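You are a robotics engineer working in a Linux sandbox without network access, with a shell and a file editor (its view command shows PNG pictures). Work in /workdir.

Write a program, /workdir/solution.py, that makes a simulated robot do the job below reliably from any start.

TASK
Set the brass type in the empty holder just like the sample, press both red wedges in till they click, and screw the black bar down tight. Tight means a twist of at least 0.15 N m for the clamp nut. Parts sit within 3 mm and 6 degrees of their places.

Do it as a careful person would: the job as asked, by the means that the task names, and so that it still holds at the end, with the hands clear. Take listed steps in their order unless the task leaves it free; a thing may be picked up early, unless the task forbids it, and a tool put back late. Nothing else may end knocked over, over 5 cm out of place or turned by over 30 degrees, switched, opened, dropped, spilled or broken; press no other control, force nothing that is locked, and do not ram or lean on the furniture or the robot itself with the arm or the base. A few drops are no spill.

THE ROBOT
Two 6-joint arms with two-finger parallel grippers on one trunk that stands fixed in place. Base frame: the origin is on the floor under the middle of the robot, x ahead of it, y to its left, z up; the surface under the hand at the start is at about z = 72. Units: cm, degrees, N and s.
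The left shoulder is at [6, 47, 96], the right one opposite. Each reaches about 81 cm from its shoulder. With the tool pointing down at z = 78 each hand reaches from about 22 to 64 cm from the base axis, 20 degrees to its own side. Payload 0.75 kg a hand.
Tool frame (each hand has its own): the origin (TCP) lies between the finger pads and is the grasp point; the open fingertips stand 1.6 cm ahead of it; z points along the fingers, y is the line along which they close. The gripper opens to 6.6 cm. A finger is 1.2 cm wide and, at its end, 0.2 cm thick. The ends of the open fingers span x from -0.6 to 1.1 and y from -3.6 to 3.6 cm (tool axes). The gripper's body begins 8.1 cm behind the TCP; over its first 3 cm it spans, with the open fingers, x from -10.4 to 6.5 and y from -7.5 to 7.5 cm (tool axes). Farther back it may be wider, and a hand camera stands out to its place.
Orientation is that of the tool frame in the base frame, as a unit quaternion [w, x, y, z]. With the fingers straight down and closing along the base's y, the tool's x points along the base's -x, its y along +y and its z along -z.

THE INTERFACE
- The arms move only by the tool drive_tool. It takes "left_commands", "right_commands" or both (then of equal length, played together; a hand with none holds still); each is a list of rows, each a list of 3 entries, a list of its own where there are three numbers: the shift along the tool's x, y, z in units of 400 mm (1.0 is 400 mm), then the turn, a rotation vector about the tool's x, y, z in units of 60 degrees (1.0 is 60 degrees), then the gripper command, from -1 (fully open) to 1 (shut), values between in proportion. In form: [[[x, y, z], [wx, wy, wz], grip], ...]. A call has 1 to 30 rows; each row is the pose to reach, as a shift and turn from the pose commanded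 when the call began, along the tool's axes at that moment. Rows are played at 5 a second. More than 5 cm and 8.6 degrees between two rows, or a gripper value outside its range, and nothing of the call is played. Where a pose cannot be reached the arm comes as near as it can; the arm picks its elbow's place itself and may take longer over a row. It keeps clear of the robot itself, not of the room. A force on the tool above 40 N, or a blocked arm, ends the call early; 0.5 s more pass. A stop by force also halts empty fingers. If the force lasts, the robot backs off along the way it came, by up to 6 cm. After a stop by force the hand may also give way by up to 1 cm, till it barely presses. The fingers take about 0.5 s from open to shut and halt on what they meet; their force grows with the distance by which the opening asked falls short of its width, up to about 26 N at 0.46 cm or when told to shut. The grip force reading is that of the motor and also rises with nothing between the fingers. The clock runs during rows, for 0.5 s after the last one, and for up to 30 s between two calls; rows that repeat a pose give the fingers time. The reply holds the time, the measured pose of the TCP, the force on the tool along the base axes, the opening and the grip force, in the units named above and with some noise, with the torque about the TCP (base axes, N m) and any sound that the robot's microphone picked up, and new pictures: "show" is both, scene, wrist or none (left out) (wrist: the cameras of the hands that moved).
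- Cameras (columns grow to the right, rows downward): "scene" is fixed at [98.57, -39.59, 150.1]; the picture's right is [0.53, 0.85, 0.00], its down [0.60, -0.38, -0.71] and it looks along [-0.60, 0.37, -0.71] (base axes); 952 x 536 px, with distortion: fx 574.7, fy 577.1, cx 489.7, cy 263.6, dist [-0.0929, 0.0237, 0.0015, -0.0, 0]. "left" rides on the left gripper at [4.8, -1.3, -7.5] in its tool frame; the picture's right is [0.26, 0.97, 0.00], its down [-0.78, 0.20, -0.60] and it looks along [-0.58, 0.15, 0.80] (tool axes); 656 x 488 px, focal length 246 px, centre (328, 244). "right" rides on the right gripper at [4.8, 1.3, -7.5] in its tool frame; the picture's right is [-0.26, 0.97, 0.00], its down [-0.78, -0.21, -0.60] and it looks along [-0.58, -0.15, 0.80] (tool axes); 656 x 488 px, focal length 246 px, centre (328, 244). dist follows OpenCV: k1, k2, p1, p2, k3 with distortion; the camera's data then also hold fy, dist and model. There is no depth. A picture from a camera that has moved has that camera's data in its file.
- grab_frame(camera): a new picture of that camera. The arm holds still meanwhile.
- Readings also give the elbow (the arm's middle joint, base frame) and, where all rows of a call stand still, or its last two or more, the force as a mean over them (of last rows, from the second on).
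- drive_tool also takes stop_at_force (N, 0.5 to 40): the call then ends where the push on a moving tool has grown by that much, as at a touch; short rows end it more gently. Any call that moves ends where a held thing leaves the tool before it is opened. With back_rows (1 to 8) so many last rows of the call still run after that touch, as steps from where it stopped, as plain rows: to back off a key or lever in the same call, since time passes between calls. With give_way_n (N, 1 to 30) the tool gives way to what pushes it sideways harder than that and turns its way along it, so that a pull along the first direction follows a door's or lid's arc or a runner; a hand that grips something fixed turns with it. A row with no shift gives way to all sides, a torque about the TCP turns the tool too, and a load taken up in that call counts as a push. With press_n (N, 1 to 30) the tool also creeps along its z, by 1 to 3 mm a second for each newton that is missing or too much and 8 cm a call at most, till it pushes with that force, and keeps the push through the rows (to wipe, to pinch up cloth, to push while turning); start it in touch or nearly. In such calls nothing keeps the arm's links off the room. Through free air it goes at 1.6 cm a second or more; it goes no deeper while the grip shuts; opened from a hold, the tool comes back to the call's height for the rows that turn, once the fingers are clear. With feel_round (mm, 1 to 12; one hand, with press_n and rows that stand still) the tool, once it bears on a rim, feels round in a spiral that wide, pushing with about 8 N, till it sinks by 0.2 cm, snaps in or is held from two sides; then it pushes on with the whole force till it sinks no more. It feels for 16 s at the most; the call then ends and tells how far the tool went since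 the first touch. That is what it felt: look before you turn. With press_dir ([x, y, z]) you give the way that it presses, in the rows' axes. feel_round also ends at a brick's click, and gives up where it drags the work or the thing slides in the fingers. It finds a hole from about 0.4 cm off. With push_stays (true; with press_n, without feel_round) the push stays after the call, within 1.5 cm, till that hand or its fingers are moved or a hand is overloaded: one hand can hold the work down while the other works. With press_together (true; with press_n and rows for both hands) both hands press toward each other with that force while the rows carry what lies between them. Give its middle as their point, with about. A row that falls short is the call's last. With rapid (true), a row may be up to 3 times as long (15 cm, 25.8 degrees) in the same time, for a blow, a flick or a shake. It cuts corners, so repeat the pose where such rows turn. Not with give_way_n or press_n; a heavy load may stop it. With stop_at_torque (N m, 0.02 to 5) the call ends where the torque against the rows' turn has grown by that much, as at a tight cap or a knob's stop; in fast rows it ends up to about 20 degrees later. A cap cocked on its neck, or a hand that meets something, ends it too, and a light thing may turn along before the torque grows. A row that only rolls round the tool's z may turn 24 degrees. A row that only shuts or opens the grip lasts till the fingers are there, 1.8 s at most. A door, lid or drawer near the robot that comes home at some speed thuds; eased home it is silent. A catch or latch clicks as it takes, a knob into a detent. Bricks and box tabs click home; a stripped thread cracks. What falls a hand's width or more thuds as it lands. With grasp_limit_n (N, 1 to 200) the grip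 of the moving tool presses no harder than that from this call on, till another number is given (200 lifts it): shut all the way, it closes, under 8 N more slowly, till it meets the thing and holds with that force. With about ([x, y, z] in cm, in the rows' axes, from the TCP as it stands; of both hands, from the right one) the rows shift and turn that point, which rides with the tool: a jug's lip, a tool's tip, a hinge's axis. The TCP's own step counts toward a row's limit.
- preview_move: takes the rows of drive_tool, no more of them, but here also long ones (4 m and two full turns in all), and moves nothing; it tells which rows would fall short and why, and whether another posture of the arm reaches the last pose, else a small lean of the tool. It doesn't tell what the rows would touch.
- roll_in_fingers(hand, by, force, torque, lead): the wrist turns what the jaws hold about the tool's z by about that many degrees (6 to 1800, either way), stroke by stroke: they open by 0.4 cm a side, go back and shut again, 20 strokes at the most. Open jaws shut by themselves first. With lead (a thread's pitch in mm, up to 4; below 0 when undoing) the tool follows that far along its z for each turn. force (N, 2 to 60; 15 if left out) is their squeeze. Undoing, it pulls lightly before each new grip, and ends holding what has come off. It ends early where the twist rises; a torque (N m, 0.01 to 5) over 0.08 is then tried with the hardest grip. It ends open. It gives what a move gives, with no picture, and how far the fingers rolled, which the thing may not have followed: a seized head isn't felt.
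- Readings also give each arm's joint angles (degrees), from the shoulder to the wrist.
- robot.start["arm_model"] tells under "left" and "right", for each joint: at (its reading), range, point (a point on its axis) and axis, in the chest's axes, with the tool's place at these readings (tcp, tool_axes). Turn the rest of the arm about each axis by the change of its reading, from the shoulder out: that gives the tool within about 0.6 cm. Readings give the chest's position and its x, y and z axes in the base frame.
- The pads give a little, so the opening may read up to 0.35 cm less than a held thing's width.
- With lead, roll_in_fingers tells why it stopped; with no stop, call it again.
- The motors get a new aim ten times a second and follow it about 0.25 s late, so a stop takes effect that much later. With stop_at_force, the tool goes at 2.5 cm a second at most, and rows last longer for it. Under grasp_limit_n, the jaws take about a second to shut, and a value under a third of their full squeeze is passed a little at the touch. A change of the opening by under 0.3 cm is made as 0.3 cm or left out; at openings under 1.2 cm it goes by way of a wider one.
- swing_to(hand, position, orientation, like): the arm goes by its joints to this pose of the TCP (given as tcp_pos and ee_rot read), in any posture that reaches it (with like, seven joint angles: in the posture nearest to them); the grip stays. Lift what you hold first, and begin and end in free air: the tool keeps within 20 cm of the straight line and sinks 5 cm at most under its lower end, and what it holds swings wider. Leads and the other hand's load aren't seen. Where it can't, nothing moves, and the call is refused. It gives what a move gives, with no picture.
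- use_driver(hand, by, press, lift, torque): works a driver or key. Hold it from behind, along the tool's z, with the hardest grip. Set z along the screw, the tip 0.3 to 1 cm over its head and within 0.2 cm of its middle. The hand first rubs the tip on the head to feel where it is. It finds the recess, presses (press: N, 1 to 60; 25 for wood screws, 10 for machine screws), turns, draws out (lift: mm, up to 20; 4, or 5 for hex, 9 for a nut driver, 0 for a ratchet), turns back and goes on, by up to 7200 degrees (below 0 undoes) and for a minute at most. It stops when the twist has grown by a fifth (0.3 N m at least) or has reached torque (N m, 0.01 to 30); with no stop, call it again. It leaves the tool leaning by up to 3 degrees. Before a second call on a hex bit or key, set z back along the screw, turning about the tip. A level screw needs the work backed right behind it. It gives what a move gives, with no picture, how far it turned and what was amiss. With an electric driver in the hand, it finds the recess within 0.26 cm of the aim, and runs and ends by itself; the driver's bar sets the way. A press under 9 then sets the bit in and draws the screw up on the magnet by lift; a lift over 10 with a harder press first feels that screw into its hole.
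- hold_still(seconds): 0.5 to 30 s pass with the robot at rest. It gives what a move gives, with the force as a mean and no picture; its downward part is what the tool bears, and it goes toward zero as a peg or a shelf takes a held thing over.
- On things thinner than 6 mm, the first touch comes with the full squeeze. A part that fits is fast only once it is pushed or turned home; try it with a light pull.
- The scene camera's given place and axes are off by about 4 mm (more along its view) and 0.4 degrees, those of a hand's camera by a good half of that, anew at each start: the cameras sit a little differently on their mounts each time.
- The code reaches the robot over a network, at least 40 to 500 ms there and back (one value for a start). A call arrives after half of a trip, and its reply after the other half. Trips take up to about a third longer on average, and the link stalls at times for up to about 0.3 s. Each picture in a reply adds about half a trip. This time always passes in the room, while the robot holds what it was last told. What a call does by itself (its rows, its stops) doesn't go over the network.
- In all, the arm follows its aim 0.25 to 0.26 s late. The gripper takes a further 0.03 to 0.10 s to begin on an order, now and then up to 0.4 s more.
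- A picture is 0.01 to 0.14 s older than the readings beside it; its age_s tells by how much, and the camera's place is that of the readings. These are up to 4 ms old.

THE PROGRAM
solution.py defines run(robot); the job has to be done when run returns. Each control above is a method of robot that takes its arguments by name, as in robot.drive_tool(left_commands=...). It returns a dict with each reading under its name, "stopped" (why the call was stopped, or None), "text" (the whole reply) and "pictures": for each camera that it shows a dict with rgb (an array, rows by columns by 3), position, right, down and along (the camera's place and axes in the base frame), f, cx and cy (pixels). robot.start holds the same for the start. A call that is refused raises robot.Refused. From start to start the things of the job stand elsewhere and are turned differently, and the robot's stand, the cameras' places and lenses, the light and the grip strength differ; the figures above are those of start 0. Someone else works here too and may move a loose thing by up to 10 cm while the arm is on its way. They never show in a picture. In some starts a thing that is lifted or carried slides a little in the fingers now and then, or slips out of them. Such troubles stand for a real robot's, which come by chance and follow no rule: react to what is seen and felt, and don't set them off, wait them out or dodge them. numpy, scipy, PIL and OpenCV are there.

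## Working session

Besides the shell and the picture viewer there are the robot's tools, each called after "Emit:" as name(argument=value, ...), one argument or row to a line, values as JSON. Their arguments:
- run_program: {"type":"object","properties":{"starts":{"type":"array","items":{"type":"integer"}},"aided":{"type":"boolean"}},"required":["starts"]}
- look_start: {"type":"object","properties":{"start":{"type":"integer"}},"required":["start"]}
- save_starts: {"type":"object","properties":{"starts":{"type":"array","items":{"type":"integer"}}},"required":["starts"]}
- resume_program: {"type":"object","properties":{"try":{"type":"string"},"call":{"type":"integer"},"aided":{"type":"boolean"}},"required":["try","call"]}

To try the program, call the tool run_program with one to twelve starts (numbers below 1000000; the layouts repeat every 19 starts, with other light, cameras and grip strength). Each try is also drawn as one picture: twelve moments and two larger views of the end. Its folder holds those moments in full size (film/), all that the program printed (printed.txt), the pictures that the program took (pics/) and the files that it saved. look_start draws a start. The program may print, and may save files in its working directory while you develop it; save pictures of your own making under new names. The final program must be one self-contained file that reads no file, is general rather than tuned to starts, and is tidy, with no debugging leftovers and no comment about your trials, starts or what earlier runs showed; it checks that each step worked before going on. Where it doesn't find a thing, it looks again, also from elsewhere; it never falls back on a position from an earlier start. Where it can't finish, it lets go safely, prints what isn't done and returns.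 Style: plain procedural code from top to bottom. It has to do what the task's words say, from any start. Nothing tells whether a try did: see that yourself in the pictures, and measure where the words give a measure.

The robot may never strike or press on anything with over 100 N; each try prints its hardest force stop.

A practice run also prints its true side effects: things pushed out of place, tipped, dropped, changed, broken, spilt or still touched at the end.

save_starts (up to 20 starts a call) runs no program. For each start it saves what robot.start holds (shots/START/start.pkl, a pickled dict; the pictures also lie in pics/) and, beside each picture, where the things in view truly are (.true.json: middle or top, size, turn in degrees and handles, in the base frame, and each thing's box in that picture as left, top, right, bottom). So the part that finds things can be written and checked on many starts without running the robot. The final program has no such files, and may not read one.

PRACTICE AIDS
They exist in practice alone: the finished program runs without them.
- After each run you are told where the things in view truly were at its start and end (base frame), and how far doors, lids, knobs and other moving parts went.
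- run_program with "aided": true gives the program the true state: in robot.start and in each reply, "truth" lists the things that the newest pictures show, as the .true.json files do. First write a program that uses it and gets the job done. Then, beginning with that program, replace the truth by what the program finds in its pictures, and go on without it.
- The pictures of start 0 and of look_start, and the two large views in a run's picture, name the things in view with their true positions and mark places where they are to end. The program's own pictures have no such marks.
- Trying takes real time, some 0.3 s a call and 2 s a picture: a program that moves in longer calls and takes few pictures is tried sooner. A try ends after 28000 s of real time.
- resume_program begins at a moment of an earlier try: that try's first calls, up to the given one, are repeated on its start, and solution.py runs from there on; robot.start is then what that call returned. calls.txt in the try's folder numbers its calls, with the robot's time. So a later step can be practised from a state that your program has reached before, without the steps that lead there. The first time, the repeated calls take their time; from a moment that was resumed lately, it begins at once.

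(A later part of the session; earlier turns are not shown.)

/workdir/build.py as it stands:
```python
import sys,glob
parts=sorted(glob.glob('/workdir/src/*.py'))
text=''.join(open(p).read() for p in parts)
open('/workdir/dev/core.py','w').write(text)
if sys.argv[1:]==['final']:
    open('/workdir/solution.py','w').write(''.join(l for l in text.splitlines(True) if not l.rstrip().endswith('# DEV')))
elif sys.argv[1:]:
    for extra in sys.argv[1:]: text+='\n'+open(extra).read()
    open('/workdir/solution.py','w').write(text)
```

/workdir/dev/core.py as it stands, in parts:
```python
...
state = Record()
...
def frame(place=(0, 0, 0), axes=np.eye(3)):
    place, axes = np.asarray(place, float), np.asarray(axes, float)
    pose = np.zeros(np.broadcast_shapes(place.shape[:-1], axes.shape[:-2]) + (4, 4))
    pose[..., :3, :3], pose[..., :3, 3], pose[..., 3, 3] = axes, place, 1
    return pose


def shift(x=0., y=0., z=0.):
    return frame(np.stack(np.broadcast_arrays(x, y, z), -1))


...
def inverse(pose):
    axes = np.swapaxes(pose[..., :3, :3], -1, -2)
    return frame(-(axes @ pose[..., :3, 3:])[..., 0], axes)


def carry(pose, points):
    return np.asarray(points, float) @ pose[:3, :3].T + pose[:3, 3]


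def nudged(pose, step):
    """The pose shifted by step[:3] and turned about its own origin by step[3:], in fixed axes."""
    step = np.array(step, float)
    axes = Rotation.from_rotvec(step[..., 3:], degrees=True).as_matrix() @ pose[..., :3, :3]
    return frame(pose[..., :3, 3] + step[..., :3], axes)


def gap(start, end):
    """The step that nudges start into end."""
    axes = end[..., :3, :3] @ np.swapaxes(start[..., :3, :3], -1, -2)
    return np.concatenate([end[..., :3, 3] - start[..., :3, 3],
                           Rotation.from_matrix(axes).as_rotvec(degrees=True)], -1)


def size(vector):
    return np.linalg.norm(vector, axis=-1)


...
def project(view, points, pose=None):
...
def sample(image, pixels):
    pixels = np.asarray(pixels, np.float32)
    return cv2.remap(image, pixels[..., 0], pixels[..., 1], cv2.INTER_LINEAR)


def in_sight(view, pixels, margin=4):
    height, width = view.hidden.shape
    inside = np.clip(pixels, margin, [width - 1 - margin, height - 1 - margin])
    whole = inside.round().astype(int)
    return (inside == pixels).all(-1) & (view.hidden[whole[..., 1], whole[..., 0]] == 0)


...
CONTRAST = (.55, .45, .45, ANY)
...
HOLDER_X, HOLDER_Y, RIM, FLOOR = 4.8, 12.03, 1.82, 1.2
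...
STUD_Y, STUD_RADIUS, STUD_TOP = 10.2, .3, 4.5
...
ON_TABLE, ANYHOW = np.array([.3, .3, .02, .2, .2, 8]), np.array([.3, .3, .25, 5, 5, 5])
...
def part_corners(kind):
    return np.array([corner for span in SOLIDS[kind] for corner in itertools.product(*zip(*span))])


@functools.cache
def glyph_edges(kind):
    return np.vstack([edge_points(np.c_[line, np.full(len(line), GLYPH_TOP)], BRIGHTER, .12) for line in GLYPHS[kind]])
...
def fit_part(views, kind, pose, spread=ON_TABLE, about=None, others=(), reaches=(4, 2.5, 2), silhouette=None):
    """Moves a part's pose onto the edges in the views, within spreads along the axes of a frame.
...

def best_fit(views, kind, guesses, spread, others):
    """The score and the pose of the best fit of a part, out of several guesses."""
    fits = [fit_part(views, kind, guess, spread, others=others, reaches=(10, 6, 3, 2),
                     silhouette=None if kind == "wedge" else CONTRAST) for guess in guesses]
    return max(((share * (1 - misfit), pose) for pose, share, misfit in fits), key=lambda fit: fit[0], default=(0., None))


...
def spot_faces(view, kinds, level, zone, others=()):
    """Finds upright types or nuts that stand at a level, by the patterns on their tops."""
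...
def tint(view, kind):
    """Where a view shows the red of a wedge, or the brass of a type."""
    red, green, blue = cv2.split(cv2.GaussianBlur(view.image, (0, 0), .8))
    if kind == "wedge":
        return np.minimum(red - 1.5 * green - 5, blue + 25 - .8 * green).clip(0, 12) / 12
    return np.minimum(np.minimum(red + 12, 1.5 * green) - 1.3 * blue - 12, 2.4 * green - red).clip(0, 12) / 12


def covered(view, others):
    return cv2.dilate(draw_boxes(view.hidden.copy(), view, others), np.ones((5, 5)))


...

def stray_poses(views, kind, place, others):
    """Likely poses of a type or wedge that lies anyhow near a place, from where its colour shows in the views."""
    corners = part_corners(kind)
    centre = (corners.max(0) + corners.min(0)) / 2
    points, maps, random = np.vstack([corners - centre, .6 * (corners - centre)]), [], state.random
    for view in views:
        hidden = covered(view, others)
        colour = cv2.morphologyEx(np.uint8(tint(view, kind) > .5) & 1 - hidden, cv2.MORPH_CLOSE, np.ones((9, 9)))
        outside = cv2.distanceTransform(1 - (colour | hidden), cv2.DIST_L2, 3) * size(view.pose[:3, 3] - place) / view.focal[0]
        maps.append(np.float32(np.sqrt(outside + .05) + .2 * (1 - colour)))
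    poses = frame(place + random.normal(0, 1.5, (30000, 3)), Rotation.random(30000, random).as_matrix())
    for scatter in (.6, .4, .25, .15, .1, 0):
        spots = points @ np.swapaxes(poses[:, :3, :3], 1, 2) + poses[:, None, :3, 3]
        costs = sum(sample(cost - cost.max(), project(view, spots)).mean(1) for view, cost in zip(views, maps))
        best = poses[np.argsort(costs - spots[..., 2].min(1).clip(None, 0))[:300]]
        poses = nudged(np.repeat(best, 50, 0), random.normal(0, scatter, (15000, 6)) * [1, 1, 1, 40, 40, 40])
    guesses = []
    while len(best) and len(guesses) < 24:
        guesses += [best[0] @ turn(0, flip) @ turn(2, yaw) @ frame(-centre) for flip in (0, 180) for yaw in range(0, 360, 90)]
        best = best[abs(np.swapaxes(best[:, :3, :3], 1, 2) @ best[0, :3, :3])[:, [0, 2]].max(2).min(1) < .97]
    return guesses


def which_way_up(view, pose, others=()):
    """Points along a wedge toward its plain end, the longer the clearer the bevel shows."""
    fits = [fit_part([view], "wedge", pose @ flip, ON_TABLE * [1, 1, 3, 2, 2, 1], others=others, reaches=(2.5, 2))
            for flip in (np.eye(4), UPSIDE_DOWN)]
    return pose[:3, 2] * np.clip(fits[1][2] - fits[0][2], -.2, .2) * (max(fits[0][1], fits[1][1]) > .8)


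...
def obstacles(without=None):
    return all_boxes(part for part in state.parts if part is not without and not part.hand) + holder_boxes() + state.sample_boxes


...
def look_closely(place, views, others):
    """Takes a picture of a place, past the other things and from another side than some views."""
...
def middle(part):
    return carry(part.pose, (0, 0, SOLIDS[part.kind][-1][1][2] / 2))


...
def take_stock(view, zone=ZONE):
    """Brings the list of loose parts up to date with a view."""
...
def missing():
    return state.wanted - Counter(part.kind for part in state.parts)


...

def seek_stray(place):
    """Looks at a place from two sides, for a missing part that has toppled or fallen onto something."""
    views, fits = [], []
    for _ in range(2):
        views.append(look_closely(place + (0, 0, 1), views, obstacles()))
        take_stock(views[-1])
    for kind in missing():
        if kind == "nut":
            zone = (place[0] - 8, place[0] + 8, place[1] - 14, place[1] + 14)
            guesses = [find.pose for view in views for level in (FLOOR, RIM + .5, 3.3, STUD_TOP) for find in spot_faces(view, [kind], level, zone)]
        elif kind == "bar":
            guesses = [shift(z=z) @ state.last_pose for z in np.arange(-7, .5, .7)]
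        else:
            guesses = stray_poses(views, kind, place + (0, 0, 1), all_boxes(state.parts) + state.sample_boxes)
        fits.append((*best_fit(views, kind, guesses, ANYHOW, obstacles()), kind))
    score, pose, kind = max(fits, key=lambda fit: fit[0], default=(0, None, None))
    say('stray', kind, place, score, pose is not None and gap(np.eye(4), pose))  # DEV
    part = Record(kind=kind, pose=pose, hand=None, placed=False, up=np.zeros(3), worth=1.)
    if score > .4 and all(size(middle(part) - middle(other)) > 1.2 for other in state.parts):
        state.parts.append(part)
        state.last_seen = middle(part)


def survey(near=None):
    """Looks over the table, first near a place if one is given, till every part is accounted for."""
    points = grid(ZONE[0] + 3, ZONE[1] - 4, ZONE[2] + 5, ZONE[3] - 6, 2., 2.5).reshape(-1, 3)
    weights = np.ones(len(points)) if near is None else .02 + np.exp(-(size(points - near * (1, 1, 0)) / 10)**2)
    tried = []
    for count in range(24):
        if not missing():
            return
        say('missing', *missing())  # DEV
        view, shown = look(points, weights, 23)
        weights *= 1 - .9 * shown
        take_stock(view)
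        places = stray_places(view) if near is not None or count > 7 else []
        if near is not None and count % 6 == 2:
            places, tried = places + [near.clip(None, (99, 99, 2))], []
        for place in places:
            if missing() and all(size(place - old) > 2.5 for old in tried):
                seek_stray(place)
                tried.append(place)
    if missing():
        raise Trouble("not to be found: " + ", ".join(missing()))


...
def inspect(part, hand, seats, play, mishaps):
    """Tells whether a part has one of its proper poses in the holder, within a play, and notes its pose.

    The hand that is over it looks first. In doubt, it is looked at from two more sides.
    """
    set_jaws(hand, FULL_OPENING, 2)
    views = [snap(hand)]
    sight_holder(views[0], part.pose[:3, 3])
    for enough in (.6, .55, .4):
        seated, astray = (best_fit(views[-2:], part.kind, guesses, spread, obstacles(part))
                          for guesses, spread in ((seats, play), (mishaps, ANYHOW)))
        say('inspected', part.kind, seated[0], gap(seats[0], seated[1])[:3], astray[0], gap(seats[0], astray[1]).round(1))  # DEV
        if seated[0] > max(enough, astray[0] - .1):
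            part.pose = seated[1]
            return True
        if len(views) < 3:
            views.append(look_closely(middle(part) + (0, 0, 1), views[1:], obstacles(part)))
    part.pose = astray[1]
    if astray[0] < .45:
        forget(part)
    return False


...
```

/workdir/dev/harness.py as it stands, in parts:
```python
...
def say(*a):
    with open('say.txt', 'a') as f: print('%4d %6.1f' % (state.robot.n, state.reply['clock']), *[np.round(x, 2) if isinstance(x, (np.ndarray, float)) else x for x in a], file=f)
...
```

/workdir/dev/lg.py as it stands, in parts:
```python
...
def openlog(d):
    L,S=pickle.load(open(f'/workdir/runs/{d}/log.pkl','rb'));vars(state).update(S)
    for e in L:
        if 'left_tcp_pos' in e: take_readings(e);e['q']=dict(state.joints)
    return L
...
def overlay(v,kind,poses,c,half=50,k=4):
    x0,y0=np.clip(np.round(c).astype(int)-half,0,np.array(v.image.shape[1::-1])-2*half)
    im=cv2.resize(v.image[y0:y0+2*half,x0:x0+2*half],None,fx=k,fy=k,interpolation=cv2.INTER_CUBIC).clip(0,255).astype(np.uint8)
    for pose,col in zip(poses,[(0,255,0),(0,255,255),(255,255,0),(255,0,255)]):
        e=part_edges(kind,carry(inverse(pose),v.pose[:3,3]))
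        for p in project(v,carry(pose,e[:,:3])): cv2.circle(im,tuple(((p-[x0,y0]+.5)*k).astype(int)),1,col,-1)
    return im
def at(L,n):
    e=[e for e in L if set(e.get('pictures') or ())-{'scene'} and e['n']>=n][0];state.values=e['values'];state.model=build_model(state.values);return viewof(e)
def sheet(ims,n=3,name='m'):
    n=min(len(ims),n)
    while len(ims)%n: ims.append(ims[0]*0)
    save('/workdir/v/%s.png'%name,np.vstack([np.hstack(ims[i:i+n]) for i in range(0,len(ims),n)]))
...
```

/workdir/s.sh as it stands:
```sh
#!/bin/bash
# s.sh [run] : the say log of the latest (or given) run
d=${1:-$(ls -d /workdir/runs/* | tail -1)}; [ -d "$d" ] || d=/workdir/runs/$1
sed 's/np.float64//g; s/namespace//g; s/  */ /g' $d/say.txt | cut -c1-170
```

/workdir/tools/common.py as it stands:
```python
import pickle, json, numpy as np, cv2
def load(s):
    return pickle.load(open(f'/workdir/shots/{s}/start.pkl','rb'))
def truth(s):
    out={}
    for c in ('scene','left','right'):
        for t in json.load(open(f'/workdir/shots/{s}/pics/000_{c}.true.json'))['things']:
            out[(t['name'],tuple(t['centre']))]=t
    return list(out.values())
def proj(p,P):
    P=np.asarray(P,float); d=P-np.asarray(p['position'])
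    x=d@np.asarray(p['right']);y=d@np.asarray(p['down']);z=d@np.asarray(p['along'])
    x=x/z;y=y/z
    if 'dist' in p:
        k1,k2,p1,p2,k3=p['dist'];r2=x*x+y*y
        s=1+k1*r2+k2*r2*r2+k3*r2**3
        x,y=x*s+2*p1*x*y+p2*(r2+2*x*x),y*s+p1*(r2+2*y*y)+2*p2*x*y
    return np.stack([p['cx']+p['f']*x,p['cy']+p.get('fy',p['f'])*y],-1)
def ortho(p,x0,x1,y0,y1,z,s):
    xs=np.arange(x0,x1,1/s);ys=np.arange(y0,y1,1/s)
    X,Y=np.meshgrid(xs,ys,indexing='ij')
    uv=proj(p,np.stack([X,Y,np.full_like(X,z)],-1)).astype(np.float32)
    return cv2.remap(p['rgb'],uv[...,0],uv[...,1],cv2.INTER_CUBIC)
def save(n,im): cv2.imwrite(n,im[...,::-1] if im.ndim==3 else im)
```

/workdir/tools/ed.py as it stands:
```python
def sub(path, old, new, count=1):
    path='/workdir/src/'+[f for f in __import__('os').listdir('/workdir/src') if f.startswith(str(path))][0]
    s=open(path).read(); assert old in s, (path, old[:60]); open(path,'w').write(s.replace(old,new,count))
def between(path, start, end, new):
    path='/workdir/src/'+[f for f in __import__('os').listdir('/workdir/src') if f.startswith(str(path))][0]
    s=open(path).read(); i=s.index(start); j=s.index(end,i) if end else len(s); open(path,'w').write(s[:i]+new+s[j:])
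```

Emit:
run_program(
  starts=[0,16,6,3,14,9],
  aided=true,
)

```text
start 0: the program ran to its end; ended at 133 s after 68 calls; force stops 0; side effects: none; picture: runs/034_start0/film.png
truly, at the start (base frame, cm): letter k type middle [48.8, 33.0, 73.6], turned 175.0 degrees; letter e type middle [43.9, 7.5, 73.6], turned -46.0 degrees; letter e type middle [57.2, 16.9, 73.6], turned -118.0 degrees; letter p type middle [40.0, 40.9, 73.6], turned -3.0 degrees; letter s type middle [50.9, 22.5, 73.6], turned -107.0 degrees; flower type middle [59.9, 33.1, 73.6], turned -96.0 degrees; letter w type middle [38.1, 25.3, 73.6], turned -77.0 degrees; letter a type middle [37.9, 35.3, 73.6], turned -175.0 degrees; letter r type middle [39.3, -3.6, 73.6], turned -93.0 degrees; letter m type middle [43.2, 33.4, 73.6], turned 43.0 degrees; flower type middle [45.6, -8.7, 73.6], turned -139.0 degrees; clamp bar middle [43.8, -34.2, 73.2], turned -87.0 degrees; red wedge middle [59.2, -3.5, 72.8], turned 127.0 degrees; clamp nut middle [48.4, -14.9, 72.7], turned 118.0 degrees; red wedge middle [38.9, 6.7, 72.8], turned -28.0 degrees; clamp nut middle [38.0, -29.5, 72.7], turned -86.0 degrees
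truly, at the end (base frame, cm): letter k type middle [48.8, 33.0, 73.6], turned 175.0 degrees; letter e type middle [43.9, 7.5, 73.6], turned -46.0 degrees; letter e type middle [57.2, 16.9, 73.6], turned -118.0 degrees; letter p type middle [40.0, 40.9, 73.6], turned -3.0 degrees; letter s type middle [50.9, 22.5, 73.6], turned -107.0 degrees; flower type middle [59.9, 33.1, 73.6], turned -96.0 degrees; letter w type middle [38.1, 25.3, 73.6], turned -77.0 degrees; letter a type middle [37.9, 35.3, 73.6], turned -175.0 degrees; letter r type middle [39.3, -3.6, 73.6], turned -93.0 degrees; letter m type middle [43.2, 33.4, 73.6], turned 43.0 degrees; flower type middle [45.6, -8.7, 73.6], turned -139.0 degrees; clamp bar middle [52.5, -1.0, 75.1], turned 90.0 degrees; red wedge middle [59.2, -3.5, 72.8], turned 127.0 degrees; clamp nut middle [48.4, -14.9, 72.7], turned 118.0 degrees; red wedge middle [38.9, 6.7, 72.8], turned -28.0 degrees; clamp nut middle [38.0, -29.5, 72.7], turned -86.0 degrees
clock 132.6

start 16: the program ran to its end; ended at 106 s after 54 calls; force stops 0; side effects: none; picture: runs/034_start16/film.png
truly, at the start (base frame, cm): letter k type middle [48.2, 39.4, 73.6], turned -73.0 degrees; letter e type middle [61.2, -15.9, 73.6], turned -166.0 degrees; letter e type middle [54.7, 28.4, 73.6], turned -100.0 degrees; letter p type middle [52.1, 33.3, 73.6], turned -15.0 degrees; letter s type middle [57.1, 37.9, 73.6], turned -11.0 degrees; flower type middle [58.9, 20.9, 73.6], turned 153.0 degrees; letter w type middle [50.1, 28.4, 73.6], turned -84.0 degrees; letter a type middle [49.5, 5.7, 73.6], turned -6.0 degrees; letter r type middle [50.9, -4.3, 73.6], turned -164.0 degrees; letter m type middle [45.8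, 11.8, 73.6], turned 54.0 degrees; flower type middle [43.9, 2.7, 73.6], turned 150.0 degrees; clamp bar middle [47.8, -27.5, 73.2], turned -89.0 degrees; red wedge middle [53.0, -19.0, 72.8], turned -17.0 degrees; clamp nut middle [52.5, -28.8, 72.7], turned -107.0 degrees; red wedge middle [44.5, -11.8, 72.8], turned -34.0 degrees; clamp nut middle [49.4, -11.9, 72.7], turned -153.0 degrees
truly, at the end (base frame, cm): letter k type middle [48.2, 39.4, 73.6], turned -73.0 degrees; letter e type middle [61.2, -15.9, 73.6], turned -166.0 degrees; letter e type middle [54.7, 28.4, 73.6], turned -100.0 degrees; letter p type middle [52.1, 33.3, 73.6], turned -15.0 degrees; letter s type middle [57.1, 37.9, 73.6], turned -11.0 degrees; flower type middle [58.9, 20.9, 73.6], turned 153.0 degrees; letter w type middle [50.1, 28.4, 73.6], turned -84.0 degrees; letter a type middle [49.5, 5.7, 73.6], turned -6.0 degrees; letter r type middle [50.9, -4.3, 73.6], turned -164.0 degrees; letter m type middle [45.8, 11.8, 73.6], turned 54.0 degrees; flower type middle [43.9, 2.7, 73.6], turned 150.0 degrees; clamp bar middle [57.5, -0.9, 75.1], turned -90.0 degrees; red wedge middle [53.0, -19.0, 72.8], turned -17.0 degrees; clamp nut middle [52.5, -28.8, 72.7], turned -107.0 degrees; red wedge middle [44.5, -11.8, 72.8], turned -34.0 degrees; clamp nut middle [49.4, -11.9, 72.7], turned -153.0 degrees
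clock 106.4

start 6: the program ran to its end; ended at 161 s after 89 calls; force stops 0; side effects: none; picture: runs/034_start6/film.png
truly, at the start (base frame, cm): letter k type middle [43.7, 17.5, 73.6], turned 1.0 degrees; letter e type middle [53.4, 20.6, 73.6], turned 123.0 degrees; letter e type middle [33.4, 40.1, 73.6], turned -4.0 degrees; letter p type middle [55.1, 43.2, 73.6], turned -161.0 degrees; letter s type middle [32.6, 17.2, 73.6], turned -97.0 degrees; flower type middle [45.7, 27.3, 73.6], turned 174.0 degrees; letter w type middle [36.2, 27.6, 73.6], turned -47.0 degrees; letter a type middle [42.1, 22.2, 73.6], turned -163.0 degrees; letter r type middle [52.0, 27.9, 73.6], turned 50.0 degrees; letter m type middle [45.8, 41.5, 73.6], turned -166.0 degrees; flower type middle [47.9, 36.1, 73.6], turned 159.0 degrees; clamp bar middle [34.9, -2.2, 73.2], turned -94.0 degrees; red wedge middle [32.9, 34.1, 72.8], turned 120.0 degrees; clamp nut middle [54.0, -6.1, 72.7], turned -12.0 degrees; red wedge middle [54.2, 14.1, 72.8], turned -115.0 degrees; clamp nut middle [41.6, -11.3, 72.7], turned 58.0 degrees
truly, at the end (base frame, cm): letter k type middle [43.7, 17.5, 73.6], turned 1.0 degrees; letter e type middle [53.4, 20.6, 73.6], turned 123.0 degrees; letter e type middle [33.4, 40.1, 73.6], turned -4.0 degrees; letter p type middle [55.1, 43.2, 73.6], turned -161.0 degrees; letter s type middle [32.6, 17.2, 73.6], turned -97.0 degrees; flower type middle [45.7, 27.3, 73.6], turned 174.0 degrees; letter w type middle [36.2, 27.6, 73.6], turned -47.0 degrees; letter a type middle [42.1, 22.2, 73.6], turned -163.0 degrees; letter r type middle [52.0, 27.9, 73.6], turned 50.0 degrees; letter m type middle [45.8, 41.5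, 73.6], turned -166.0 degrees; flower type middle [47.9, 36.1, 73.6], turned 159.0 degrees; clamp bar middle [47.5, 4.0, 75.1], turned -90.0 degrees; red wedge middle [32.9, 34.1, 72.8], turned 120.0 degrees; clamp nut middle [54.0, -6.1, 72.7], turned -12.0 degrees; red wedge middle [54.2, 14.1, 72.8], turned -115.0 degrees; clamp nut middle [41.6, -11.3, 72.7], turned 58.0 degrees
clock 161.1

start 3: the program ran to its end; ended at 209 s after 89 calls; force stops 0; side effects: none; picture: runs/034_start3/film.png
truly, at the start (base frame, cm): letter k type middle [47.2, -6.5, 73.6], turned -32.0 degrees; letter e type middle [45.5, -1.2, 73.6], turned 123.0 degrees; letter e type middle [46.1, 28.8, 73.6], turned -161.0 degrees; letter p type middle [41.9, 22.2, 73.6], turned -179.0 degrees; letter s type middle [50.7, 24.7, 73.6], turned 175.0 degrees; flower type middle [58.2, 16.1, 73.6], turned -18.0 degrees; letter w type middle [57.1, 32.5, 73.6], turned 178.0 degrees; letter a type middle [63.9, 17.3, 73.6], turned -30.0 degrees; letter r type middle [58.9, 21.6, 73.6], turned -71.0 degrees; letter m type middle [48.9, 33.8, 73.6], turned 38.0 degrees; flower type middle [47.4, 6.4, 73.6], turned -66.0 degrees; clamp bar middle [49.6, -33.4, 73.2], turned -87.0 degrees; red wedge middle [57.9, 10.7, 72.8], turned 41.0 degrees; clamp nut middle [45.6, -14.2, 72.7], turned 94.0 degrees; red wedge middle [45.3, 11.1, 72.8], turned -165.0 degrees; clamp nut middle [44.8, -30.7, 72.7], turned -20.0 degrees
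truly, at the end (base frame, cm): letter k type middle [47.2, -6.5, 73.6], turned -32.0 degrees; letter e type middle [45.5, -1.2, 73.6], turned 123.0 degrees; letter e type middle [46.1, 28.8, 73.6], turned -161.0 degrees; letter p type middle [41.9, 22.2, 73.6], turned -179.0 degrees; letter s type middle [50.7, 24.7, 73.6], turned 175.0 degrees; flower type middle [58.2, 16.1, 73.6], turned -18.0 degrees; letter w type middle [57.1, 32.5, 73.6], turned 178.0 degrees; letter a type middle [63.9, 17.3, 73.6], turned -30.0 degrees; letter r type middle [58.9, 21.6, 73.6], turned -71.0 degrees; letter m type middle [48.9, 33.8, 73.6], turned 38.0 degrees; flower type middle [47.4, 6.4, 73.6], turned -66.0 degrees; clamp bar middle [57.5, -6.0, 75.1], turned 90.0 degrees; red wedge middle [57.9, 10.7, 72.8], turned 41.0 degrees; clamp nut middle [45.6, -14.2, 72.7], turned 94.0 degrees; red wedge middle [45.3, 11.1, 72.8], turned -165.0 degrees; clamp nut middle [44.8, -30.7, 72.7], turned -20.0 degrees
clock 209.3

start 14: the program ran to its end; ended at 158 s after 73 calls; force stops 0; side effects: none; picture: runs/034_start14/film.png
truly, at the start (base frame, cm): letter k type middle [45.7, 27.9, 73.6], turned 86.0 degrees; letter e type middle [51.0, -9.4, 73.6], turned -147.0 degrees; letter e type middle [43.3, 1.6, 73.6], turned -151.0 degrees; letter p type middle [45.1, 39.8, 73.6], turned -83.0 degrees; letter s type middle [57.8, 13.6, 73.6], turned -16.0 degrees; flower type middle [53.5, 40.7, 73.6], turned 21.0 degrees; letter w type middle [49.2, 12.4, 73.6], turned 176.0 degrees; letter a type middle [64.4, 33.8, 73.6], turned 109.0 degrees; letter r type middle [53.2, 31.4, 73.6], turned -69.0 degrees; letter m type middle [60.1,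 28.7, 73.6], turned -92.0 degrees; flower type middle [51.6, 17.8, 73.6], turned -144.0 degrees; clamp bar middle [46.0, -27.5, 73.2], turned -102.0 degrees; red wedge middle [63.2, 15.5, 72.8], turned -123.0 degrees; clamp nut middle [45.8, 18.7, 72.7], turned 22.0 degrees; red wedge middle [48.8, 7.7, 72.8], turned 86.0 degrees; clamp nut middle [53.3, -26.2, 72.7], turned 144.0 degrees
truly, at the end (base frame, cm): letter k type middle [45.7, 27.9, 73.6], turned 86.0 degrees; letter e type middle [51.0, -9.4, 73.6], turned -147.0 degrees; letter e type middle [43.3, 1.6, 73.6], turned -151.0 degrees; letter p type middle [45.1, 39.8, 73.6], turned -83.0 degrees; letter s type middle [57.8, 13.6, 73.6], turned -16.0 degrees; flower type middle [53.5, 40.7, 73.6], turned 21.0 degrees; letter w type middle [49.2, 12.4, 73.6], turned 176.0 degrees; letter a type middle [64.4, 33.8, 73.6], turned 109.0 degrees; letter r type middle [53.2, 31.4, 73.6], turned -69.0 degrees; letter m type middle [60.1, 28.7, 73.6], turned -92.0 degrees; flower type middle [51.6, 17.8, 73.6], turned -144.0 degrees; clamp bar middle [57.5, -1.1, 75.1], turned -90.0 degrees; red wedge middle [63.2, 15.5, 72.8], turned -123.0 degrees; clamp nut middle [45.8, 18.7, 72.7], turned 22.0 degrees; red wedge middle [48.8, 7.7, 72.8], turned 86.0 degrees; clamp nut middle [53.3, -26.2, 72.7], turned 144.0 degrees
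clock 158.1

start 9: the program ran to its end; ended at 96 s after 49 calls; force stops 0; side effects: none; picture: runs/034_start9/film.png
truly, at the start (base frame, cm): letter k type middle [53.8, 27.9, 73.6], turned 17.0 degrees; letter e type middle [58.9, 27.9, 73.6], turned 177.0 degrees; letter e type middle [46.2, 6.9, 73.6], turned -73.0 degrees; letter p type middle [50.3, 34.9, 73.6], turned -93.0 degrees; letter s type middle [48.1, 27.8, 73.6], turned -148.0 degrees; flower type middle [61.0, 33.2, 73.6], turned 101.0 degrees; letter w type middle [56.0, 9.8, 73.6], turned -31.0 degrees; letter a type middle [60.6, 22.8, 73.6], turned 87.0 degrees; letter r type middle [50.0, -8.7, 73.6], turned -177.0 degrees; letter m type middle [50.8, 2.6, 73.6], turned -172.0 degrees; flower type middle [64.1, 27.3, 73.6], turned -83.0 degrees; clamp bar middle [50.4, -34.8, 73.2], turned -84.0 degrees; red wedge middle [47.2, 17.6, 72.8], turned 161.0 degrees; clamp nut middle [45.2, 2.2, 72.7], turned -143.0 degrees; red wedge middle [55.3, 21.8, 72.8], turned -32.0 degrees; clamp nut middle [55.6, -19.5, 72.7], turned -153.0 degrees
truly, at the end (base frame, cm): letter k type middle [53.8, 27.9, 73.6], turned 17.0 degrees; letter e type middle [58.9, 27.9, 73.6], turned 177.0 degrees; letter e type middle [46.2, 6.9, 73.6], turned -73.0 degrees; letter p type middle [50.3, 34.9, 73.6], turned -93.0 degrees; letter s type middle [48.1, 27.8, 73.6], turned -148.0 degrees; flower type middle [61.0, 33.2, 73.6], turned 101.0 degrees; letter w type middle [56.0, 9.8, 73.6], turned -31.0 degrees; letter a type middle [60.6, 22.8, 73.6], turned 87.0 degrees; letter r type middle [50.0, -8.7, 73.6], turned -177.0 degrees; letter m type middle [50.8, 2.6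, 73.6], turned -172.0 degrees; flower type middle [64.1, 27.3, 73.6], turned -83.0 degrees; clamp bar middle [57.5, -6.0, 75.1], turned 90.0 degrees; red wedge middle [47.2, 17.6, 72.8], turned 161.0 degrees; clamp nut middle [45.2, 2.2, 72.7], turned -143.0 degrees; red wedge middle [55.3, 21.8, 72.8], turned -32.0 degrees; clamp nut middle [55.6, -19.5, 72.7], turned -153.0 degrees
clock 96.4
```

```bash
cd /workdir; for s in 0 16 6 3 14 9; do echo == $s; ./s.sh 034_start$s | awk '/STEP 15/{p=1} p' | grep "first\|holes\|high\|TROUBLE\|shoved\|finger" | sed 's/\[ /[/g; s/\b0\././g' | cut -d' ' -f2,4- | cut -c1-110 | head -12; done; cat /tmp/t36a.txt /tmp/t36b.txt | cut -c1-200
```

```text
== 0
28 first [. 10.2 4.5] askew 74.85 [38.75 58.94 48.57 21.61 52.99 133.37]
41 holes [.23 -. -.42] [-.02 -. -.06]
52 high end [.33 10.13 4.37]
52 finger left 2.03 tilt 15.0 [-36.74 55.57 55.28 -2.94 56. -138.31]
58 shoved [-.19 -.09 -.31]
== 16
30 first [. 10.2 4.5] askew 59.1 [38.88 60.96 46.65 14.73 42.47 151.65]
43 holes [.06 .11 -1.22] [-.27 .08 -.17]
== 6
40 first [-. -10.2 4.5] askew 89.12 [-41.98 49.71 63.41 -15.03 53.87 -122.2 ]
53 holes [.11 -.01 -.25] [.03 -.01 -.18]
66 holes [.32 .04 -.47] [-.54 .02 -.21]
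79 holes [-.11 .17 -.93] [-.12 .16 -.26]
== 3
48 first [. 10.2 4.5] askew 59.94 [37.64 58.02 47.8 6.49 51.07 152.47]
61 holes [-.41 -.06 -.15] [.04 -.04 -.96]
71 high end [-.47 10.14 4.37]
71 finger left 1.69 tilt 37.5 [-45.34 53.86 65.09 22.4 27.21 29.2 ]
78 shoved [.34 .29 .17]
== 14
32 first [. 10.2 4.5] askew 75.28 [34.18 62.54 47.68 39.17 43.41 116.03]
45 holes [-.27 -.07 -.16] [. -.08 -.65]
56 high end [-.29 -10.13 4.35]
56 finger right 1.74 tilt 37.5 [46.99 54.25 65.42 -45.93 50.24 -15.51]
63 shoved [.21 -.3 .11]
== 9
26 first [. 10.2 4.5] askew 59.73 [34.2 55.15 55.47 17.26 44.82 146.44]
39 holes [-.07 .04 -.41] [.1 .04 -.32]
 0 W:l6[lean-6 q60]{l t22 q58.0 0s} W:r20R>l6>l2[lean0 q52]{l t15 q54.9 0s} B:r2[0.0] N:r1{r 157} N:r9{l 150}
 1 W:l3[lean0 q54]{l t22 q53.0 0s} W:r6>l3[lean0 q47]{l t15 q50.5 0s} B:r1[0.0] N:r1{r 157} N:l2{l 157}
 2 W:l3[lean0 q63]{l t22 q58.9 0s} W:l3[lean0 q54]{l t22 q52.9 0s} B:r2[1.0] N:r1{r 157} N:r5>l2{l 135}
 3 W:l11>l8[lean-24 q64]{l t45 q61.5 0s} W:l8>l4[lean-6 q64]{l t29 q59.9 0s} B:r2[0.0] N:r1{r 135} N:r9{l 67}
 4 W:l6>l2[lean0 q50]{l t15 q52.4 0s} W:r6>l2[lean0 q44]{l t15 q46.6 0s} B:r5[1.0] N:r1{r 157} N:r14R>l1{l 157}
 5 W:l6>l3[lean0 q58]{l t22 q53.6 0s} W:l6>l2[lean0 q50]{l t15 q52.4 0s} B:r4[0.9] N:r2{r 112} N:r5>l1{l 157}
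 6 W:l4[lean0 q49]{l t15 q51.8 0s} W:l7>l3[lean0 q43]{l t15 q46.2 0s} B:l2[1.0] N:r1{r 157} N:r7>l1{l 157}
 7 W:l3[lean0 q48]{l t15 q50.0 0s} W:r6>l3[lean0 q42]{l t15 q45.2 0s} B:r1[0.0] N:r2{r 157} N:l2{l 157}
 8 W:r6>l3[lean0 q48]{l t15 q51.4 0s} W:l4[lean0 q44]{l t15 q46.5 0s} B:r1[1.0] N:r1{r 157} N:l1{l 157}
 9 W:l13>l10[lean-29 q66]{l t52 q64.3 0s} W:l9>l5[lean-12 q64]{l t37 q59.9 0s} B:r2[0.9] N:r2{r 135} N:r10>l3{l 67}
10 W:l6>l2[lean0 q51]{l t15 q51.3 0s} W:l4[lean-6 q43]{l t15 q47.6 0s} B:r2[1.0] N:r1{r 157} N:l1{l 157}
11 W:l7>l3[lean0 q47]{l t15 q50.1 0s} W:r14R>l3[lean0 q42]{l t15 q45.3 0s} B:r1[0.0] N:r1{r 157} N:l1{l 157}
12 W:l3[lean0 q63]{l t22 q58.2 0s} W:l6>l3[lean0 q53]{l t15 q56.4 0s} B:r2[1.0] N:r1{r 157} N:r16R>l1{l 135}
13 W:l13>l9[lean-24 q65]{l t52 q61.7 0s} W:l9>l4[lean-6 q65]{l t37 q58.9 0s} B:r2[0.9] N:r1{r 135} N:r6>l2{l 60}
14 W:l9>l6[lean-12 q66]{l t37 q59.1 0s} W:l7>l3[lean0 q63]{l t22 q58.4 0s} B:r6[1.0] N:r2{r 97} N:l2{l 105}
15 W:l3[lean0 q51]{l t15 q52.5 0s} W:r6>l3[lean0 q44]{l t15 q46.8 0s} B:r2[1.0] N:r2{r 157} N:l3{l 157}
16 W:l7[lean-18 q62]{l t37 q59.6 0s} W:r6>l3[lean0 q63]{l t22 q58.8 0s} B:r4[0.9] N:r2{r 105} N:r6>l2{l 105}
17 W:l6>l3[lean0 q64]{l t22 q59.4 0s} W:r9>l3[lean0 q54]{l t22 q53.3 0s} B:r2[0.9] N:r1{r 157} N:linf{l 135}
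18 W:r14>l10[lean-29 q65]{l t52 q63.7 0s} W:l8[lean-12 q63]{l t37 q60.2 0s} B:r2[0.9] N:r1{r 135} N:r7>l3{l 67}
```

```bash
cd /workdir; python build.py; cat dev/t48.py; cd dev; timeout 900 python t48.py 2>&1 | tail -20 | cut -c1-170
```

```text
from lg import *
core.say=lambda *a:None
import sys
for run,a,b,kind in (('032_start4',150,206,'A'),('032_start9',41,97,'K')):
    L=openlog(run);inv=inverse(nudged(state.site,state.values[:6]));state.random=np.random.default_rng(0)
    vs=[at(L,e['n']) for e in L if a<=e['n']<=b and e.get('pictures')]
    t=[t for e in L if e['n']>a for t in e.get('truth',[]) if 'r %s type'%kind.lower() in t['name']][0];c=carry(inv,t['centre']);print(run,c,t['yaw'],t['tilt'])
    print([[p[:2].round(0).tolist() for p in stray_places(v)] for v in vs])
    good=[v for v in vs if in_sight(v,project(v,c[None]),25)[0] and size(v.pose[:3,3]-c)<27];print(len(good),[unit(v.pose[:3,3]-c) for v in good])
    ims=[]
    for pair in list(itertools.combinations(good,2))[:4]:
        t0=time.time();g=stray_poses(pair,kind,c+(1,-1,0),all_boxes(state.parts)+state.sample_boxes);t1=time.time()
        s,pose=best_fit(pair,kind,g,ANYHOW,obstacles());print(len(g),round(s,2),carry(pose,(0,0,1.63)),np.degrees(np.arccos(pose[2,2])).round(),round(t1-t0,1),round(time.time()-t1,1))
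        ims+=[overlay(v,kind,[pose],project(v,c),35,3) for v in pair]
    sheet(ims[:6],6,'m'+run[-1])
im=[cv2.imread('/workdir/v/m%s.png'%k) for k in '49'];w=min(i.shape[1] for i in im);cv2.imwrite('/workdir/v/m.png',np.vstack([i[:,:w] for i in im]))
032_start4 [ 4.88 21.34  1.25] -63.0 99
[[[-18.0, 22.0]], [[6.0, 21.0]], [[-18.0, 11.0], [-18.0, 9.0]], [[5.0, 21.0]], [[6.0, 22.0]], [], [], [], [[-18.0, 14.0]], [[5.0, 21.0]], [[-18.0, -0.0], [-18.0, 6.0], [-
5 [array([-0.05, -0.22,  0.97]), array([-0.07,  0.44,  0.9 ]), array([-0.29, -0.07,  0.95]), array([-0.05,  0.15,  0.99]), array([-0.44,  0.38,  0.81])]
24 0.54 [ 5.03 21.11  1.34] 99.0 0.3 0.9
16 0.37 [ 4.98 20.86  3.53] 157.0 0.3 0.6
16 0.37 [ 5.31 20.93  1.2 ] 171.0 0.4 0.6
8 0.34 [ 4.63 20.65  3.27] 173.0 0.3 0.3
032_start9 [ 2.83 -4.37  3.42] -89.0 28
[[[4.0, -5.0]], [[4.0, -4.0], [14.0, -9.0]], [[-18.0, -26.0]], [[5.0, -5.0]], [[2.0, -4.0]], [], [], [[13.0, 40.0], [13.0, 42.0], [13.0, 44.0], [14.0, 38.0]], [[4.0, -4.0
5 [array([-0.27,  0.03,  0.96]), array([ 0.05, -0.06,  1.  ]), array([-0.36,  0.4 ,  0.84]), array([-0.23, -0.17,  0.96]), array([-0.29,  0.28,  0.92])]
16 0.72 [ 3.03 -4.6   3.53] 27.0 0.3 0.6
8 0.32 [ 3.73 -4.71  1.34] 169.0 0.3 0.3
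16 0.6 [ 3.15 -4.58  3.15] 28.0 0.3 0.6
8 0.5 [ 3.12 -4.63  3.14] 28.0 0.3 0.3
```

```bash
cd /workdir/tools; cat > e4.py <<'E'
from ed import *
between(50,'def best_fit','@functools.cache\ndef face_drawing','''def ranked_fits(views, kind, guesses, spread, others):
    """Scores and poses of a part's fits from several guesses, the best first."""
    fits = [fit_part(views, kind, guess, spread, others=others, reaches=(10, 6, 3, 2),
                     silhouette=None if kind == "wedge" else CONTRAST) for guess in guesses]
    return sorted([(share * (1 - misfit), pose) for pose, share, misfit in fits] + [(0., np.eye(4))], key=lambda fit: -fit[0])


''')
between(50,'def stray_poses','def which_way_up','''def locate_stray(views, kind, place, others):
    """The score and the pose of a type or wedge that lies anyhow near a place: roughly by its colour, then by its edges."""
    corners = part_corners(kind)
    centre = (corners.max(0) + corners.min(0)) / 2
    points, maps, random = np.vstack([corners - centre, .6 * (corners - centre)]), [], state.random
    for view in views:
        hidden = covered(view, others)
        colour = cv2.morphologyEx(np.uint8(tint(view, kind) > .5) & 1 - hidden, cv2.MORPH_CLOSE, np.ones((9, 9)))
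        outside = cv2.distanceTransform(1 - (colour | hidden), cv2.DIST_L2, 3) * size(view.pose[:3, 3] - place) / view.focal[0]
        maps.append(np.float32(np.sqrt(outside + .05) + .2 * (1 - colour)))
    poses = frame(place + random.normal(0, 1.5, (30000, 3)), Rotation.random(30000, random).as_matrix())
    for scatter in (.5, .3, .2, .15, 0):
        spots = points @ np.swapaxes(poses[:, :3, :3], 1, 2) + poses[:, None, :3, 3]
        costs = sum(sample(cost - cost.max(), project(view, spots)).mean(1) for view, cost in zip(views, maps))
        best = poses[np.argsort(costs - spots[..., 2].min(1).clip(None, 0))[:600]]
        poses = nudged(np.repeat(best, 40, 0), random.normal(0, scatter, (24000, 6)) * [1, 1, 1, 60, 60, 60])
    fits = ranked_fits(views, kind, best[::10] @ frame(-centre), 2 * ANYHOW, others)
    turns = frame(centre, Rotation.create_group("O").as_matrix()) @ frame(-centre)
    for count in (4, 1):
        fits = ranked_fits(views, kind, [pose @ twin for _, pose in fits[:count] for twin in turns], 2 * ANYHOW, others)
    return fits[0]


''')
between(60,'def seek_stray','def survey','''def seek_stray(place):
    """Looks at a place from three sides, for a missing part that has toppled or fallen onto something."""
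    views, fits, place = [], [], place + (0, 0, 1)
    while missing() and len(views) < 3:
        views.append(look_closely(place, views, obstacles()))
        take_stock(views[-1])
    for kind in missing():
        if kind == "nut":
            zone = (place[0] - 8, place[0] + 8, place[1] - 14, place[1] + 14)
            guesses = [find.pose for view in views for level in (FLOOR, RIM + .5, 3.3, STUD_TOP) for find in spot_faces(view, [kind], level, zone)]
        elif kind == "bar":
            guesses = [shift(z=z) @ state.last_pose for z in np.arange(-7, .5, .7)]
        else:
            guesses = [locate_stray(views, kind, place, obstacles())[1]]
        fits.append((*ranked_fits(views, kind, guesses, ANYHOW, obstacles())[0], kind))
    score, pose, kind = max(fits, key=lambda fit: fit[0], default=(0, None, None))
    say('stray', kind, place, score, pose is not None and gap(np.eye(4), pose))  # DEV
    part = Record(kind=kind, pose=pose, hand=None, placed=False, up=np.zeros(3), worth=1.)
    if score > .4 and all(size(middle(part) - middle(other)) > 1.2 for other in state.parts):
        state.parts.append(part)
        state.last_seen = middle(part)


''')
sub(70,'(best_fit(views[-2:], part.kind, guesses, spread, obstacles(part))','(ranked_fits(views[-2:], part.kind, guesses, spread, obstacles(part))[0]')
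E
python e4.py; cd ..; grep -n "best_fit" src/*; python build.py; cat > dev/t48.py <<'E'
from lg import *
core.say=lambda *a:None
import sys
ims=[]
for run,a,b,kind in (('032_start4',150,206,'A'),('032_start9',41,97,'K')):
    L=openlog(run);inv=inverse(nudged(state.site,state.values[:6]));state.random=np.random.default_rng(0)
    vs=[at(L,e['n']) for e in L if a<=e['n']<=b and e.get('pictures')]
    t=[t for e in L if e['n']>a for t in e.get('truth',[]) if 'r %s type'%kind.lower() in t['name']][0];c=carry(inv,t['centre']);print(run,c,t['yaw'],t['tilt'])
    good=[v for v in vs if in_sight(v,project(v,c[None]),25)[0] and size(v.pose[:3,3]-c)<27];print([size(v.pose[:3,3]-c).round() for v in good])
    for k,pair in enumerate(list(itertools.combinations(good,3))[::2]):
        t0=time.time();s,pose=locate_stray(pair,kind,c+(1,-1,0),obstacles())
        print(round(s,2),carry(pose,(0,0,1.63)),np.degrees(np.arccos(pose[2,2])).round(),pose[:3,2],round(time.time()-t0,1))
        if k==0: ims+=[overlay(v,kind,[pose],project(v,c),35,4) for v in pair]
sheet(ims,3)
E
cd dev; timeout 570 python t48.py 2>&1 | tail -20 | cut -c1-170
```

```text
032_start4 [ 4.88 21.34  1.25] -63.0 99
[np.float64(24.0), np.float64(26.0), np.float64(24.0), np.float64(24.0), np.float64(26.0)]
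0.7 [ 5.07 21.01  1.23] 98.0 [-0.89 -0.44 -0.14] 10.3
0.67 [ 5.05 21.01  1.24] 98.0 [-0.89 -0.44 -0.14] 10.6
0.43 [ 4.89 20.93  3.76] 157.0 [ 0.31  0.23 -0.92] 10.2
0.53 [ 5.04 20.82  1.16] 94.0 [-0.9  -0.43 -0.08] 10.2
0.52 [ 5.04 20.94  1.15] 96.0 [-0.89 -0.43 -0.11] 10.2
032_start9 [ 2.83 -4.37  3.42] -89.0 28
[np.float64(22.0), np.float64(20.0), np.float64(23.0), np.float64(21.0), np.float64(20.0)]
0.63 [ 3.04 -4.56  3.38] 28.0 [-0.47 -0.01  0.88] 9.5
0.53 [ 3.03 -4.59  3.38] 28.0 [-0.46 -0.    0.89] 9.8
0.56 [ 3.08 -4.6   3.3 ] 28.0 [-0.47 -0.    0.88] 9.9
0.73 [ 3.04 -4.57  3.36] 28.0 [-0.47 -0.01  0.88] 9.8
0.64 [ 3.02 -4.57  3.36] 27.0 [-0.46 -0.01  0.89] 9.9
```

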